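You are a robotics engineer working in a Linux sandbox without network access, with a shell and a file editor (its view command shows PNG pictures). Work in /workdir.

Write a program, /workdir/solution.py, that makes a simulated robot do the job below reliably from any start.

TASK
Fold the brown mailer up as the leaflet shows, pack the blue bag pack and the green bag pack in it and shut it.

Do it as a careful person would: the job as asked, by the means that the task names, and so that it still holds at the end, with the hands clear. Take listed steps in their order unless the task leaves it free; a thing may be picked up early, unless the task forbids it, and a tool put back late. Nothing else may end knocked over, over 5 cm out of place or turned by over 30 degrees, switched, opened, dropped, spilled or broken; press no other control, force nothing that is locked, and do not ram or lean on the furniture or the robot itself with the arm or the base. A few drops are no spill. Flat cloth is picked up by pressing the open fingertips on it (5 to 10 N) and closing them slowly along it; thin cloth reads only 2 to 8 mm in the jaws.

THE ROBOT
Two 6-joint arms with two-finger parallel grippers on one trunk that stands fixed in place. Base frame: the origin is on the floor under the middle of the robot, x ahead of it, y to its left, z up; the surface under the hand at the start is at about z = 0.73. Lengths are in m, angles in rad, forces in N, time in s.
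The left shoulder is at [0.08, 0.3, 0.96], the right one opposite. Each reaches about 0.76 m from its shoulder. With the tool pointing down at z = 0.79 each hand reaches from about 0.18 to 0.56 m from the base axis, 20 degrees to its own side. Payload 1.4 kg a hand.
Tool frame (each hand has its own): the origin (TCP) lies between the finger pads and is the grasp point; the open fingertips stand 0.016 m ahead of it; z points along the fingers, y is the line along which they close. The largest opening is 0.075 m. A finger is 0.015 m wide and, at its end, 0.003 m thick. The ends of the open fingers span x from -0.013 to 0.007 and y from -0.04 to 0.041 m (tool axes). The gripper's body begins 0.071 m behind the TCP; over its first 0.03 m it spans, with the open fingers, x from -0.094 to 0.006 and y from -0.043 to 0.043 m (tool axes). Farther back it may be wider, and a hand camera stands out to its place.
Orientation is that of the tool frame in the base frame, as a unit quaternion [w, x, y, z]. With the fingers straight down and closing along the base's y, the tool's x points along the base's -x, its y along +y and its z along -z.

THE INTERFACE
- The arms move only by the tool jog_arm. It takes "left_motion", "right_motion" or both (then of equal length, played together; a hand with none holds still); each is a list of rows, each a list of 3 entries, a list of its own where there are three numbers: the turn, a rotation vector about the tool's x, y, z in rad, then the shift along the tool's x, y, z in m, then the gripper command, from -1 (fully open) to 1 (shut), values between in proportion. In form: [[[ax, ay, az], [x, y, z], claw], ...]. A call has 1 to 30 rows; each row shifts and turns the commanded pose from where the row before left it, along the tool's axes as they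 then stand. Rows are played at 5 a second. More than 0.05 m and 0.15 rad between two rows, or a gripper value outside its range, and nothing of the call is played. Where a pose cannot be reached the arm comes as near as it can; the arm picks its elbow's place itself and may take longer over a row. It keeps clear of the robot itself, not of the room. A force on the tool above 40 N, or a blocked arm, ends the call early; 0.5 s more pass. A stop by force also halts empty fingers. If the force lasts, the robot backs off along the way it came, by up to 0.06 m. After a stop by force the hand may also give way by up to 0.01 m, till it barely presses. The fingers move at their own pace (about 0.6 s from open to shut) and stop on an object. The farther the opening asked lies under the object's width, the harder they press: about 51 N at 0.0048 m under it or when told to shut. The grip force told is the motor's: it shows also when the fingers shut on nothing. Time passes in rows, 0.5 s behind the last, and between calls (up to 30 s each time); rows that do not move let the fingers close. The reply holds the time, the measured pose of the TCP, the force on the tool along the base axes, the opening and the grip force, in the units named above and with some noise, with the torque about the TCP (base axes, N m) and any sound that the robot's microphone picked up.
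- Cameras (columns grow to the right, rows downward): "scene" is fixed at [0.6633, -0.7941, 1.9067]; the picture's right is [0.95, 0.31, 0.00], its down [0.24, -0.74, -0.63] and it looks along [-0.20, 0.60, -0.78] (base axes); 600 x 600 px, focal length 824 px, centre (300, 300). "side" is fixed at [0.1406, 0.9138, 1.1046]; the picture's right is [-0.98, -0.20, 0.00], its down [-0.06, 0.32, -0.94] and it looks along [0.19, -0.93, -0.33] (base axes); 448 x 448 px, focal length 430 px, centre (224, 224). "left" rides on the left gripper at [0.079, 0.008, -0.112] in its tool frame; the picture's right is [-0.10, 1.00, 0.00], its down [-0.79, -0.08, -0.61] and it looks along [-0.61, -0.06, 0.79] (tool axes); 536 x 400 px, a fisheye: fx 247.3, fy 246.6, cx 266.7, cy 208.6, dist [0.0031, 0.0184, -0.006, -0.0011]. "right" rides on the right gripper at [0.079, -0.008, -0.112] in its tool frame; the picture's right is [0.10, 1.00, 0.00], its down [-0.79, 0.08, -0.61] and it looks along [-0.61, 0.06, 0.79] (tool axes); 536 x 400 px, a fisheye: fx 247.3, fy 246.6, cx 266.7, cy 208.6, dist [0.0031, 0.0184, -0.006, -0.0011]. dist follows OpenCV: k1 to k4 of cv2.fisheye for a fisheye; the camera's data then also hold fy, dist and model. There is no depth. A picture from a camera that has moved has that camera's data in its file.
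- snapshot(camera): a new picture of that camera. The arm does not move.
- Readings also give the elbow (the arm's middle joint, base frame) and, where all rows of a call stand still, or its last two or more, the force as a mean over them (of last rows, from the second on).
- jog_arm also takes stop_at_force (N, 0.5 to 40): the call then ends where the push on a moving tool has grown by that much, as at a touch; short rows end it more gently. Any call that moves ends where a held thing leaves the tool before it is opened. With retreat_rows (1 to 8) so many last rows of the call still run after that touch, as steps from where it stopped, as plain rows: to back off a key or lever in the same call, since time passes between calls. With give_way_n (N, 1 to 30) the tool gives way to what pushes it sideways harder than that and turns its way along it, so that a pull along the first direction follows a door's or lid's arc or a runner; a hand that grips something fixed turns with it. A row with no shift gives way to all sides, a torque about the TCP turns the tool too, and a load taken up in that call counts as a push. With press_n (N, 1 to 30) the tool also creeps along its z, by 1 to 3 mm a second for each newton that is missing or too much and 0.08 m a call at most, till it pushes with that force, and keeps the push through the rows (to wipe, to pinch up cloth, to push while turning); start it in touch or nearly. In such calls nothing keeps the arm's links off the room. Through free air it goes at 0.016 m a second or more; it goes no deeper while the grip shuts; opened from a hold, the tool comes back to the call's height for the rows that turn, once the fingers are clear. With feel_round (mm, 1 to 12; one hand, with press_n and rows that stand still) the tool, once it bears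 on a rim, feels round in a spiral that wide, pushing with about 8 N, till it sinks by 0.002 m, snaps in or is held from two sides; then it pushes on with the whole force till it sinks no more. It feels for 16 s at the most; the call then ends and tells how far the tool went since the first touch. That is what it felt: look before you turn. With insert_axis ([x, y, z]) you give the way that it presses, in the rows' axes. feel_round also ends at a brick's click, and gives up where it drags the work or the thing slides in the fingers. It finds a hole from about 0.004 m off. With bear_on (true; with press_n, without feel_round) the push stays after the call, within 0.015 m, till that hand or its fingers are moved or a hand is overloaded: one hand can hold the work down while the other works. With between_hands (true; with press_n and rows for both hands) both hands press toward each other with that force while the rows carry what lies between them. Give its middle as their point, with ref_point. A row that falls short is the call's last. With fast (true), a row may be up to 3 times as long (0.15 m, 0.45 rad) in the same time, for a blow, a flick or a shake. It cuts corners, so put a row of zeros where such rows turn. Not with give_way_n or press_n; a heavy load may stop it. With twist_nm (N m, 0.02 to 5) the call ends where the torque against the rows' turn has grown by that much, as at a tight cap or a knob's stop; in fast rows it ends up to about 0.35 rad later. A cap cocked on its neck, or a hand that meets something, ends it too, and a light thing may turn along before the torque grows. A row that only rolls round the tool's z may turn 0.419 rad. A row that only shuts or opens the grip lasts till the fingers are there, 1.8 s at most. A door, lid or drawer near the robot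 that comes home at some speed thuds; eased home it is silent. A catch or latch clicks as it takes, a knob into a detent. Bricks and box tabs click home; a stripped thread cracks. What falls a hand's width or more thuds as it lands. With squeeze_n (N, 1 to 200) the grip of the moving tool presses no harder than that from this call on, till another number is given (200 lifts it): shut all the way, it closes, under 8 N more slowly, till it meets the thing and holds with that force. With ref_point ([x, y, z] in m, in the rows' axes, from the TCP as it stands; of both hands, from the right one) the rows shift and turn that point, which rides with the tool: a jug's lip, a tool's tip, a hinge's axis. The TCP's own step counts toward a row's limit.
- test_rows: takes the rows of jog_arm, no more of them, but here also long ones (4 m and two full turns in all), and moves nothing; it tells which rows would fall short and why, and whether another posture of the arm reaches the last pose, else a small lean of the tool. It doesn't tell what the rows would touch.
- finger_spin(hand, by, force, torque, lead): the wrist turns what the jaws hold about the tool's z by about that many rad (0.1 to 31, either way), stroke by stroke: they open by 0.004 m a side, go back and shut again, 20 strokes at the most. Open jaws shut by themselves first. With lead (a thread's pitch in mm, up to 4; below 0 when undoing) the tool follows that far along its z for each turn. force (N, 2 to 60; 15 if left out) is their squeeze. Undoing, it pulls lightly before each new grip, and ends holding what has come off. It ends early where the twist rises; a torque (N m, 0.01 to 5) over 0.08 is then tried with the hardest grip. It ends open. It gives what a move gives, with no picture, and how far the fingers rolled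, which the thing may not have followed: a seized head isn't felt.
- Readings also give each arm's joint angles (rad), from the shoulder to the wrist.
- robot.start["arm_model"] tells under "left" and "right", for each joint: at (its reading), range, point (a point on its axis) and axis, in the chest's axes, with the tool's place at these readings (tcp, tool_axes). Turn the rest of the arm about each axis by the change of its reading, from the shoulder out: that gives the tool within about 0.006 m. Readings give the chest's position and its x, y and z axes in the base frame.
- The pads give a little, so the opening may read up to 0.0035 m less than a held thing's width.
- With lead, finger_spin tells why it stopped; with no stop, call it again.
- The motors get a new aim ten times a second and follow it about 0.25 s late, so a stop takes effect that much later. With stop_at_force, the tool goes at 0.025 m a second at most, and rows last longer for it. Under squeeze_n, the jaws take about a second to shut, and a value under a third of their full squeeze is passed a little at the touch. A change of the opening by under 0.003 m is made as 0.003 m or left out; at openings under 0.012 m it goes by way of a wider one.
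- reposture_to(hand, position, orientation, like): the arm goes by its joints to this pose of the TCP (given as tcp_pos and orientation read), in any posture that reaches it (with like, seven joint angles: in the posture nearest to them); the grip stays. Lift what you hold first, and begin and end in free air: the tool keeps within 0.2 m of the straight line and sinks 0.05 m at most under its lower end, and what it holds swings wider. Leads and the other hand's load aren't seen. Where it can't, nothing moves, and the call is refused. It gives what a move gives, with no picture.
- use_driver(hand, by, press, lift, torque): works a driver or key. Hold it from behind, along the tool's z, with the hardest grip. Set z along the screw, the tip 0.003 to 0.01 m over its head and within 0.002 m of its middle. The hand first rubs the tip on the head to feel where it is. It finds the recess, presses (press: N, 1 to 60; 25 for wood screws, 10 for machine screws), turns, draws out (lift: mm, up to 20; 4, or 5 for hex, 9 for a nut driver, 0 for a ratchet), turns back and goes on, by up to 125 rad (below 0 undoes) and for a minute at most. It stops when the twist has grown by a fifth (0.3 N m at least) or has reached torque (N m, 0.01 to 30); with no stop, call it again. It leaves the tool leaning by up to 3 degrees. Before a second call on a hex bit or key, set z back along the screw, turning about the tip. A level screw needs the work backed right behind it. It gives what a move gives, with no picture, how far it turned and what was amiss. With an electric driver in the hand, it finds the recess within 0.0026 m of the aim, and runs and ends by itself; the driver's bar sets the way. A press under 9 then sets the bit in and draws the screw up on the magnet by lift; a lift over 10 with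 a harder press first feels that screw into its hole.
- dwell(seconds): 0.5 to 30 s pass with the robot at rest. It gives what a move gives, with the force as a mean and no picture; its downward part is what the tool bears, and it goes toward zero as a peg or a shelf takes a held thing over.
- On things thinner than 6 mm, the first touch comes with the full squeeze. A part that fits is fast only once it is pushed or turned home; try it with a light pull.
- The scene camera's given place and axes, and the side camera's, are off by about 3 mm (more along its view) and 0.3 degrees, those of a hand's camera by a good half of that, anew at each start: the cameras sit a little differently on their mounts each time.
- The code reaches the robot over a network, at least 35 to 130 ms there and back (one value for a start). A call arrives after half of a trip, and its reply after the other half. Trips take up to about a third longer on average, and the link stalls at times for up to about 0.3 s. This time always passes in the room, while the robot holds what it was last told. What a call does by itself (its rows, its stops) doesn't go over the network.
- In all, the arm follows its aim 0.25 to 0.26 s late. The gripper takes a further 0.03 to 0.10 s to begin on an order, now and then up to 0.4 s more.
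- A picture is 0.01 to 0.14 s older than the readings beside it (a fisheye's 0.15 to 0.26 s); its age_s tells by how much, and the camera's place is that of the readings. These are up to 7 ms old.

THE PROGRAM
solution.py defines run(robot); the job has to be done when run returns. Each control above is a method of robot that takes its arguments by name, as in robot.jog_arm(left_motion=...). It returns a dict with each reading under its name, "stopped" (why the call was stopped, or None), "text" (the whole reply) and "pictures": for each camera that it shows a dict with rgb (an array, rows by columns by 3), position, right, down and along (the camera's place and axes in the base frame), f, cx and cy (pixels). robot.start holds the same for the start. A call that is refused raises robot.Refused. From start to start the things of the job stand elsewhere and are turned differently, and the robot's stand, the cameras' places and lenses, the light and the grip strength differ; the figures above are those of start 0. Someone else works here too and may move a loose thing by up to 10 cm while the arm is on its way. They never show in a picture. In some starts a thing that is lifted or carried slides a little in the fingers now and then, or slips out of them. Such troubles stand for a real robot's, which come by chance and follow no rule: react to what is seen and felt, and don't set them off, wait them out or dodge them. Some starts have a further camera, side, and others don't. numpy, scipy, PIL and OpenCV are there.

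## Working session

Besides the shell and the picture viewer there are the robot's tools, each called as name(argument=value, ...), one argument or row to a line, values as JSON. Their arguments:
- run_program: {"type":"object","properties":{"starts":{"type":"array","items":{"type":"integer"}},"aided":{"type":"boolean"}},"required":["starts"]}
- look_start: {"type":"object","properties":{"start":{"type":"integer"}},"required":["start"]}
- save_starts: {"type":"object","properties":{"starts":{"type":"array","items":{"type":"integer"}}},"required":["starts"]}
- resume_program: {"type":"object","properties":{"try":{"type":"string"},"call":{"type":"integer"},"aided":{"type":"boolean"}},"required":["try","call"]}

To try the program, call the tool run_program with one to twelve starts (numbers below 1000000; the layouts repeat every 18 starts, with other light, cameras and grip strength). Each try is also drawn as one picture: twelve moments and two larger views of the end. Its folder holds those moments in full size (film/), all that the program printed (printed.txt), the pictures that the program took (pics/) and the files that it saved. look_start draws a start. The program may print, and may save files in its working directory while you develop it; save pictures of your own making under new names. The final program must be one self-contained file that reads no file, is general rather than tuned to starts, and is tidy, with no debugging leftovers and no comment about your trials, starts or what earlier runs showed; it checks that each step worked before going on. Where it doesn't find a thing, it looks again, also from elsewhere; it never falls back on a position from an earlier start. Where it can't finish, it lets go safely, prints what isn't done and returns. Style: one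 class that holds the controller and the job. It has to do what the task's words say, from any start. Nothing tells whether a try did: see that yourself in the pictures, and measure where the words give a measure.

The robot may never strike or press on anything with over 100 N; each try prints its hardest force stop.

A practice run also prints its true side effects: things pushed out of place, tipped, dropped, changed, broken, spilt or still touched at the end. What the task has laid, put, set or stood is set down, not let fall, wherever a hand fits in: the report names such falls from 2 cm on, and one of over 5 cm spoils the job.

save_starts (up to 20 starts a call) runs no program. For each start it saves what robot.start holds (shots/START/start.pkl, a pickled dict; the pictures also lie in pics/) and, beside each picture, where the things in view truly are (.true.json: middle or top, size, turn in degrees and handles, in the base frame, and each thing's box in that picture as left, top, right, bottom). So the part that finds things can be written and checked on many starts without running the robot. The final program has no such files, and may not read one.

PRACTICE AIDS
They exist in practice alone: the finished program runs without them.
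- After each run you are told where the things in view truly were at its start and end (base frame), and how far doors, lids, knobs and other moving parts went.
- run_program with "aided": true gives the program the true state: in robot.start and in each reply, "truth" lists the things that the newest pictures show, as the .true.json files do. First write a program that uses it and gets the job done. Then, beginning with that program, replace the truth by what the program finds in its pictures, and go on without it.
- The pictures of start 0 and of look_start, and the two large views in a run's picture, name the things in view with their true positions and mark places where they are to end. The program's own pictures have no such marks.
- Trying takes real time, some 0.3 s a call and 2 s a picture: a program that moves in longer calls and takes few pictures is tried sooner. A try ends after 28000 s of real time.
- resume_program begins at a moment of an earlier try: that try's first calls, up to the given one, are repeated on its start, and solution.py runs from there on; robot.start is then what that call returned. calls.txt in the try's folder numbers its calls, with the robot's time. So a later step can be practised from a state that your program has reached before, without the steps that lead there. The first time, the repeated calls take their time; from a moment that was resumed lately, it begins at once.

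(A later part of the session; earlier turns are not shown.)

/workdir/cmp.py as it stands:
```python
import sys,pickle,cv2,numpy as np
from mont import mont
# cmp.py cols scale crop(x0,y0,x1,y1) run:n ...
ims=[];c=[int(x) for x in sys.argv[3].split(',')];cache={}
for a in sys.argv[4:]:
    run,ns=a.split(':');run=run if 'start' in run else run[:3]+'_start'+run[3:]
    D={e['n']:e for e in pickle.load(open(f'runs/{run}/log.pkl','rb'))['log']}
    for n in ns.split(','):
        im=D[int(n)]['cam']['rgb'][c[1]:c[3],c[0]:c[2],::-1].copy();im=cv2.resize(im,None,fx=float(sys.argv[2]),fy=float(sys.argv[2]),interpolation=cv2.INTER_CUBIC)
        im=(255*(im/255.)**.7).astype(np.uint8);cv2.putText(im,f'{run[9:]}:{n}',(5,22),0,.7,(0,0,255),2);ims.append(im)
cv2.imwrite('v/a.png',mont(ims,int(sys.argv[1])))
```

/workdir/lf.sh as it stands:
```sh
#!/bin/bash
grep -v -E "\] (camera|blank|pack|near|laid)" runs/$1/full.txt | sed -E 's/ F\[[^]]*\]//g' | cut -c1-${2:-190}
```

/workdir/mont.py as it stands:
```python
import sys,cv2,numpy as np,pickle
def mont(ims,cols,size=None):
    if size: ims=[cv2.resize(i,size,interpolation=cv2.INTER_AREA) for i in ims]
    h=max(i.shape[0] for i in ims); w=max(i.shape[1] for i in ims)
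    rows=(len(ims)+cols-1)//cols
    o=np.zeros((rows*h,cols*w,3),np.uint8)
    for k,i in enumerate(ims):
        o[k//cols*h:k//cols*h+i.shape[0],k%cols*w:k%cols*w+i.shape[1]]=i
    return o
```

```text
truly, parts that move: brown mailer right inner wall turns from 90 (shut) to 0 (open) degrees: 0 at the start, 0 to 108 on the way, 97.6 at the end; brown mailer right wall top turns from 90 (shut) to 0 (open) degrees: 0 at the start, 0 to 97 on the way, 81.6 at the end; brown mailer right outer wall turns from 90 (shut) to 0 (open) degrees: -0 at the start, -0 to 90.4 on the way, 89.6 at the end; brown mailer right front ear turns from 90 (shut) to 0 (open) degrees: -0 at the start, -19.4 to 142 on the way, 89.5 at the end; brown mailer right back ear turns from 90 (shut) to 0 (open) degrees: 0 at the start, -25.6 to 148 on the way, 89.5 at the end; brown mailer right lid wing turns from 90 (shut) to 0 (open) degrees: 0 at the start, -11.8 to 172 on the way, 103.3 at the end; brown mailer front wall turns from 90 (shut) to 0 (open) degrees: 0 at the start, 0 to 145 on the way, 89.4 at the end; brown mailer back wall turns from 90 (shut) to 0 (open) degrees: -0 at the start, -0 to 148.6 on the way, 91 at the end
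The mailer is folded, packed and shut.

start 63: the program ran to its end; ended at 1146 s after 418 calls; force stops 0; side effects: none; picture: runs/085_start63/film.png
truly, at the start (base frame, m): brown mailer middle [0.533, -0.047, 0.731], turned 47.0 degrees; blue bag pack middle [0.489, 0.256, 0.738], turned -22.0 degrees; brown mailer inside top [0.53, -0.045, 0.733], turned 47.0 degrees; green bag pack middle [0.354, -0.359, 0.738], turned 30.0 degrees; brown mailer left inner wall middle [0.406, -0.186, 0.731], turned to 0.0 degrees (shut 90.0, open 0.0); brown mailer left back ear middle [0.396, -0.076, 0.731], turned to 0.0 degrees (shut 90.0, open 0.0); brown mailer left wall top middle [0.427, -0.162, 0.731], turned to 0.0 degrees (shut 90.0, open 0.0); brown mailer left lid wing middle [0.341, -0.011, 0.731], turned to 0.0 degrees (shut 90.0, open 0.0); brown mailer left outer wall middle [0.45, -0.138, 0.731], turned to -0.0 degrees (shut 90.0, open 0.0); brown mailer left front ear middle [0.516, -0.187, 0.731], turned to -0.0 degrees (shut 90.0, open 0.0); brown mailer back wall middle [0.471, 0.009, 0.731], turned to -0.0 degrees (shut 90.0, open 0.0); brown mailer lid middle [0.411, 0.065, 0.731], turned to -0.0 degrees (shut 90.0, open 0.0); brown mailer tuck flap middle [0.354, 0.117, 0.731], turned to -0.0 degrees (shut 90.0, open 0.0); brown mailer front wall middle [0.594, -0.104, 0.731], turned to 0.0 degrees (shut 90.0, open 0.0); brown mailer right lid wing middle [0.481, 0.141, 0.731], turned to 0.0 degrees (shut 90.0, open 0.0); brown mailer right back ear middle [0.549, 0.092, 0.731], turned to 0.0 degrees (shut 90.0, open 0.0)
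truly, at the end (base frame, m): brown mailer middle [0.448, -0.089, 0.731], turned 10.0 degrees; blue bag pack middle [0.445, -0.091, 0.741], turned 10.0 degrees; brown mailer inside top [0.447, -0.085, 0.733], turned 10.0 degrees; green bag pack middle [0.45, -0.086, 0.758], turned -170.0 degrees; brown mailer left front ear middle [0.365, -0.135, 0.76], turned to 89.5 degrees (shut 90.0, open 0.0); brown mailer left wall top middle [0.359, -0.105, 0.791], turned to 80.9 degrees (shut 90.0, open 0.0); brown mailer left outer wall middle [0.356, -0.106, 0.761], turned to 89.6 degrees (shut 90.0, open 0.0); brown mailer front wall middle [0.458, -0.143, 0.761], turned to 89.4 degrees (shut 90.0, open 0.0); brown mailer left inner wall middle [0.363, -0.105, 0.763], turned to 98.3 degrees (shut 90.0, open 0.0); brown mailer tuck flap middle [0.457, -0.14, 0.76], turned to 88.0 degrees (shut 90.0, open 0.0); brown mailer left lid wing middle [0.372, -0.102, 0.767], turned to 103.2 degrees (shut 90.0, open 0.0); brown mailer left back ear middle [0.354, -0.076, 0.759], turned to 89.5 degrees (shut 90.0, open 0.0); brown mailer lid middle [0.448, -0.089, 0.788], turned to 91.5 degrees (shut 90.0, open 0.0); brown mailer right front ear middle [0.542, -0.103, 0.76], turned to 89.5 degrees (shut 90.0, open 0.0); brown mailer back wall middle [0.439, -0.037, 0.761], turned to 91.0 degrees (shut 90.0, open 0.0); brown mailer right wall top middle [0.537, -0.073, 0.791], turned to 81.0 degrees (shut 90.0, open 0.0)
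truly, parts that move: brown mailer left inner wall turns from 90 (shut) to 0 (open) degrees: 0 at the start, 0 to 109 on the way, 98.3 at the end; brown mailer left back ear turns from 90 (shut) to 0 (open) degrees: 0 at the start, -26.6 to 151.1 on the way, 89.5 at the end; brown mailer left wall top turns from 90 (shut) to 0 (open) degrees: 0 at the start, 0 to 96.1 on the way, 80.9 at the end; brown mailer left lid wing turns from 90 (shut) to 0 (open) degrees: 0 at the start, -8.9 to 172 on the way, 103.2 at the end; brown mailer left outer wall turns from 90 (shut) to 0 (open) degrees: -0 at the start, -0 to 90.4 on the way, 89.6 at the end; brown mailer left front ear turns from 90 (shut) to 0 (open) degrees: -0 at the start, -20.5 to 144.4 on the way, 89.5 at the end; brown mailer back wall turns from 90 (shut) to 0 (open) degrees: -0 at the start, -0 to 148.6 on the way, 91 at the end; brown mailer lid turns from 90 (shut) to 0 (open) degrees: -0 at the start, -4.3 to 91.5 on the way, 91.5 at the end
The mailer is folded, packed and shut.
```

```bash
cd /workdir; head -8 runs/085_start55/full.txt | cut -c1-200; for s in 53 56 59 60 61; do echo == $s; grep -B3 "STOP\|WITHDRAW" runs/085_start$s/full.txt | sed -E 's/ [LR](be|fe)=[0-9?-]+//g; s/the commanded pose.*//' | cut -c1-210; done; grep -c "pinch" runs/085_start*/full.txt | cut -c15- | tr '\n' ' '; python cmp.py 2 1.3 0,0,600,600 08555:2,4
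```

```text
[2] blank [474.7  48.1  81.7] 0.17 77 err [179.7  76.1 114.7]
[4] blank [ 504.2  102.8 -163.6] 0.05 106 err [-150.8  130.8 -130.6]
[6] blank [ 373.4  -11.1 -123.5] 0.11 81 err [ 78.4  16.9 -90.5]
[8] blank [291.9 -33.9 -33.7] 0.96 54 err [-3.1 -5.9 -0.7]
[9] WITHDRAW the flat mailer is not found
[23] blank [475.1  48.8  82. ] 0.20 76 err [-179.9   76.8  115. ]
[25] blank [ 504.1  105.7 -163.3] 0.08 107 err [-150.9  133.7 -130.3]
[27] blank [ 367.2  -24.2 -130.4] 0.23 82 err [ 72.2   3.8 -97.4]
== 53
[87] blank [437.2 -28.6  59.2] 0.97 210 err [-6.8 -3.6  0.2]
[93] pinch l[-78.2  52.6   7.4] F[-5.1 -3.6 14.6] w68.3 | [443 -26  59] z-0 t0 front=11
[94] wedge r[-87.1 -64.4  10.5] F[-3.8  0.7  3.6] w26.6 | [443 -26  59] z-0 t0 front=12
STOP 95 stopped in row 2 (left hand): the force on the tool passed its limit at 40 N (the readings are from after the stop); 
[95] WITHDRAW stopped in row 2 (left hand): the force on the tool passed its limit at 40 N (the readings are from after the stop)
== 56
[204] up r[-4.6 88.  95.7] F[-4.1  5.2  2.2] w30.6 | [431  -3   1] z0 t0 back=88? front=88 Ri=13 Ro=90 Rt=17
[207] over r[-3.2 80.7 33.1] F[-4.7 -1.5 15.3] w18.4 | [431  -3   1] z-0 t0 back=88 front=88 Ri=65 Ro=89 Rt=96
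[208] squeezed r[-2.7 84.1 21.1] F[ 4.  -6.4 -4.7] w8.5 | [431  -3   1] z0 t0 back=87 front=88 Ri=110 Ro=90 Rt=70
STOP 209 stopped in row 12 (right hand): the force on the tool passed its limit at 40 N (the readings are from after the stop); 
== 59
[32] near green [ 406.  -289.5  122. ] 0.63 err [4.  4.5 0. ]
[33] astride r[297.5 303.8   5. ] F[ 2.7 -2.5  2. ] w74.9 | [ 353  128 -128] z-0 t0 
[34] gripped r[297.2 304.5   4.5] F[ 3.4 -3.   1.6] w54.3 | [ 353  128 -128] z-0 t0 
STOP 35 stopped in row 7 (right hand): the held thing left the tool; 
[35] WITHDRAW stopped in row 7 (right hand): the held thing left the tool
--
[435] down -1.0 r[-13.6   3.8  97.8] F[-4.1 -0.1  4.7] w50.2 l[58.1  0.4 38.9] F[7.3 0.7 2.6] w0.0 | [456 -54 103] z-0 t0 back=91 front=90 Li=98 Lw=103 Lo=90 Lt=81 lid=55 Ri=98 Rw=103? Ro=90 Rt=81? tuck=116
[436] down -1.9 r[-16.3   3.6  82.9] F[-3.7 -0.4  3.6] w50.2 l[58.1  0.4 38.9] F[7.3 1.1 2.1] w0.0 | [456 -54 103] z-0 t0 back=91 front=90 Li=98 Lw=103 Lo=90 Lt=81 lid=64 Ri=98 Rw=103? Ro=90 Rt=81? tuck=116
[437] down -2.6 r[-16.5   4.2  72.1] F[-3.8  0.1  5.1] w50.5 l[58.1  0.4 38.9] F[7.7 2.2 3.5] w0.0 | [456 -54 103] z-0 t0 back=91 front=90 Li=98 Lw=103 Lo=90 Lt=81 lid=70 Ri=98 Rw=103? Ro=90? Rt=81? tuck=116
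STOP 438 stopped in row 8 (right hand): the held thing left the tool; 
== 60
[201] up r[-9.6 79.6 97.2] F[-3.9  3.  -0.1] w31.0 | [422  10   1] z0 t0 back=87 front=90
[204] over r[-14.8 102.3  17.3] F[-0.3 -2.   2.9] w17.0 | [422  10   1] z0 t0 back=87 front=90
[205] squeezed r[-9.1 88.  14.6] F[ 3.9 -5.9 -1.4] w2.1 | [422  10   1] z0 t0 back=87 front=90
[205] WITHDRAW the rolled side is not in the jaws
== 61
[95] blank [440.5 -30.8  61.6] 1.00 185 err [ 3.5 -2.8  0.6]
[101] pinch l[-81.3  51.1   6.8] F[-4.9 -3.8 13. ] w62.8 | [437 -29  62] z-0 t0 front=11
[102] wedge r[-89.5 -68.8  11.5] F[-3.6  1.6  3.6] w25.6 | [437 -29  62] z-0 t0 front=12
STOP 103 stopped in row 2 (left hand): the force on the tool passed its limit at 40 N (the readings are from after the stop); 
[103] WITHDRAW stopped in row 2 (left hand): the force on the tool passed its limit at 40 N (the readings are from after the stop)
52/full.txt:2 53/full.txt:2 54/full.txt:1 55/full.txt:0 56/full.txt:1 57/full.txt:1 58/full.txt:1 59/full.txt:1 60/full.txt:1 61/full.txt:2 62/full.txt:1 63/full.txt:1 
```

View /workdir/v/a.png

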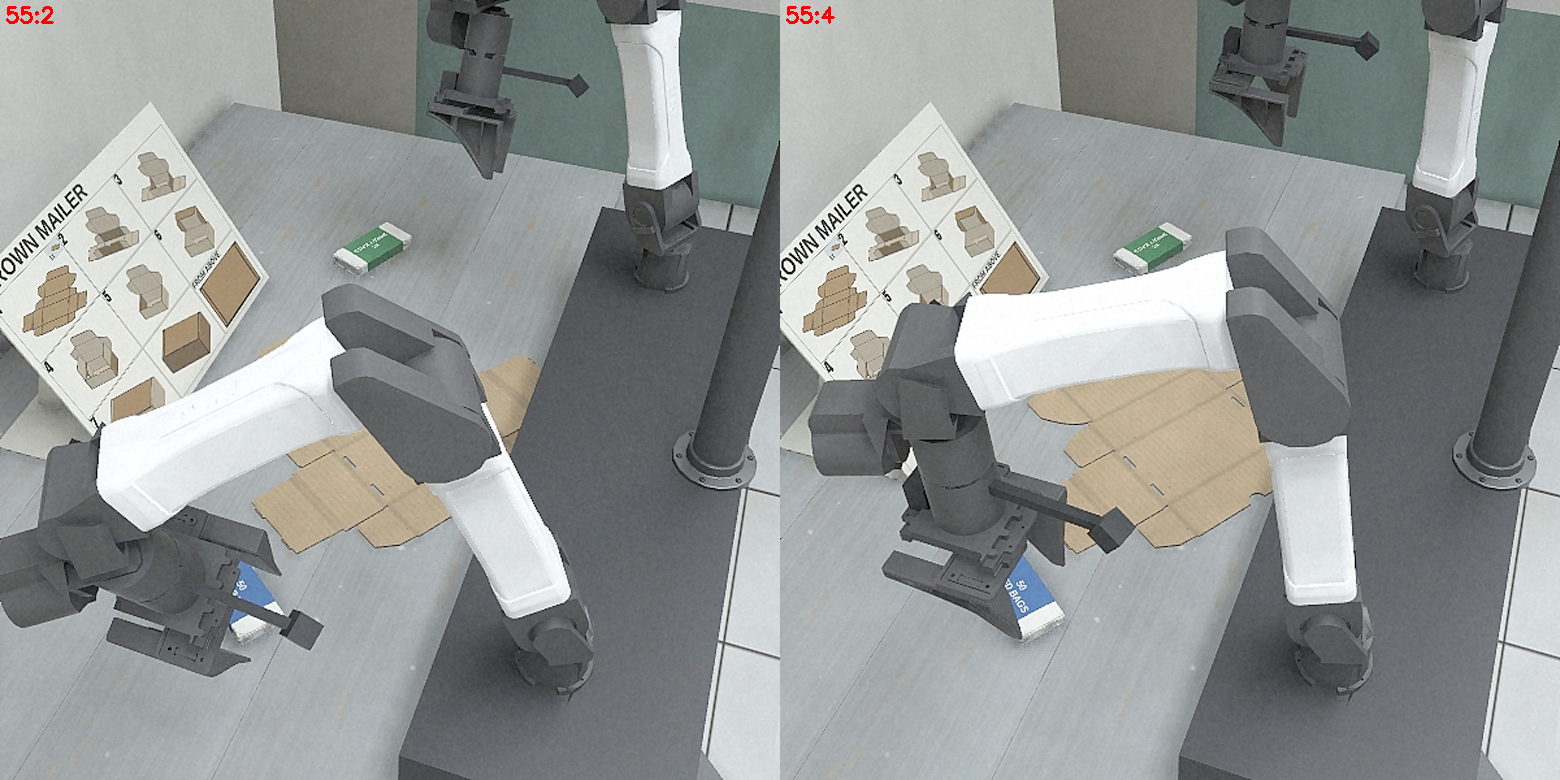

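```bash
cd /workdir && wc -l src/*.py
```

```text
  216 src/0_head.py
  305 src/1_arm.py
  224 src/2_sight.py
  226 src/3_survey.py
  155 src/5_walls.py
  162 src/6_sides.py
  192 src/7_lid.py
   97 src/9_tail.py
 1577 total
```

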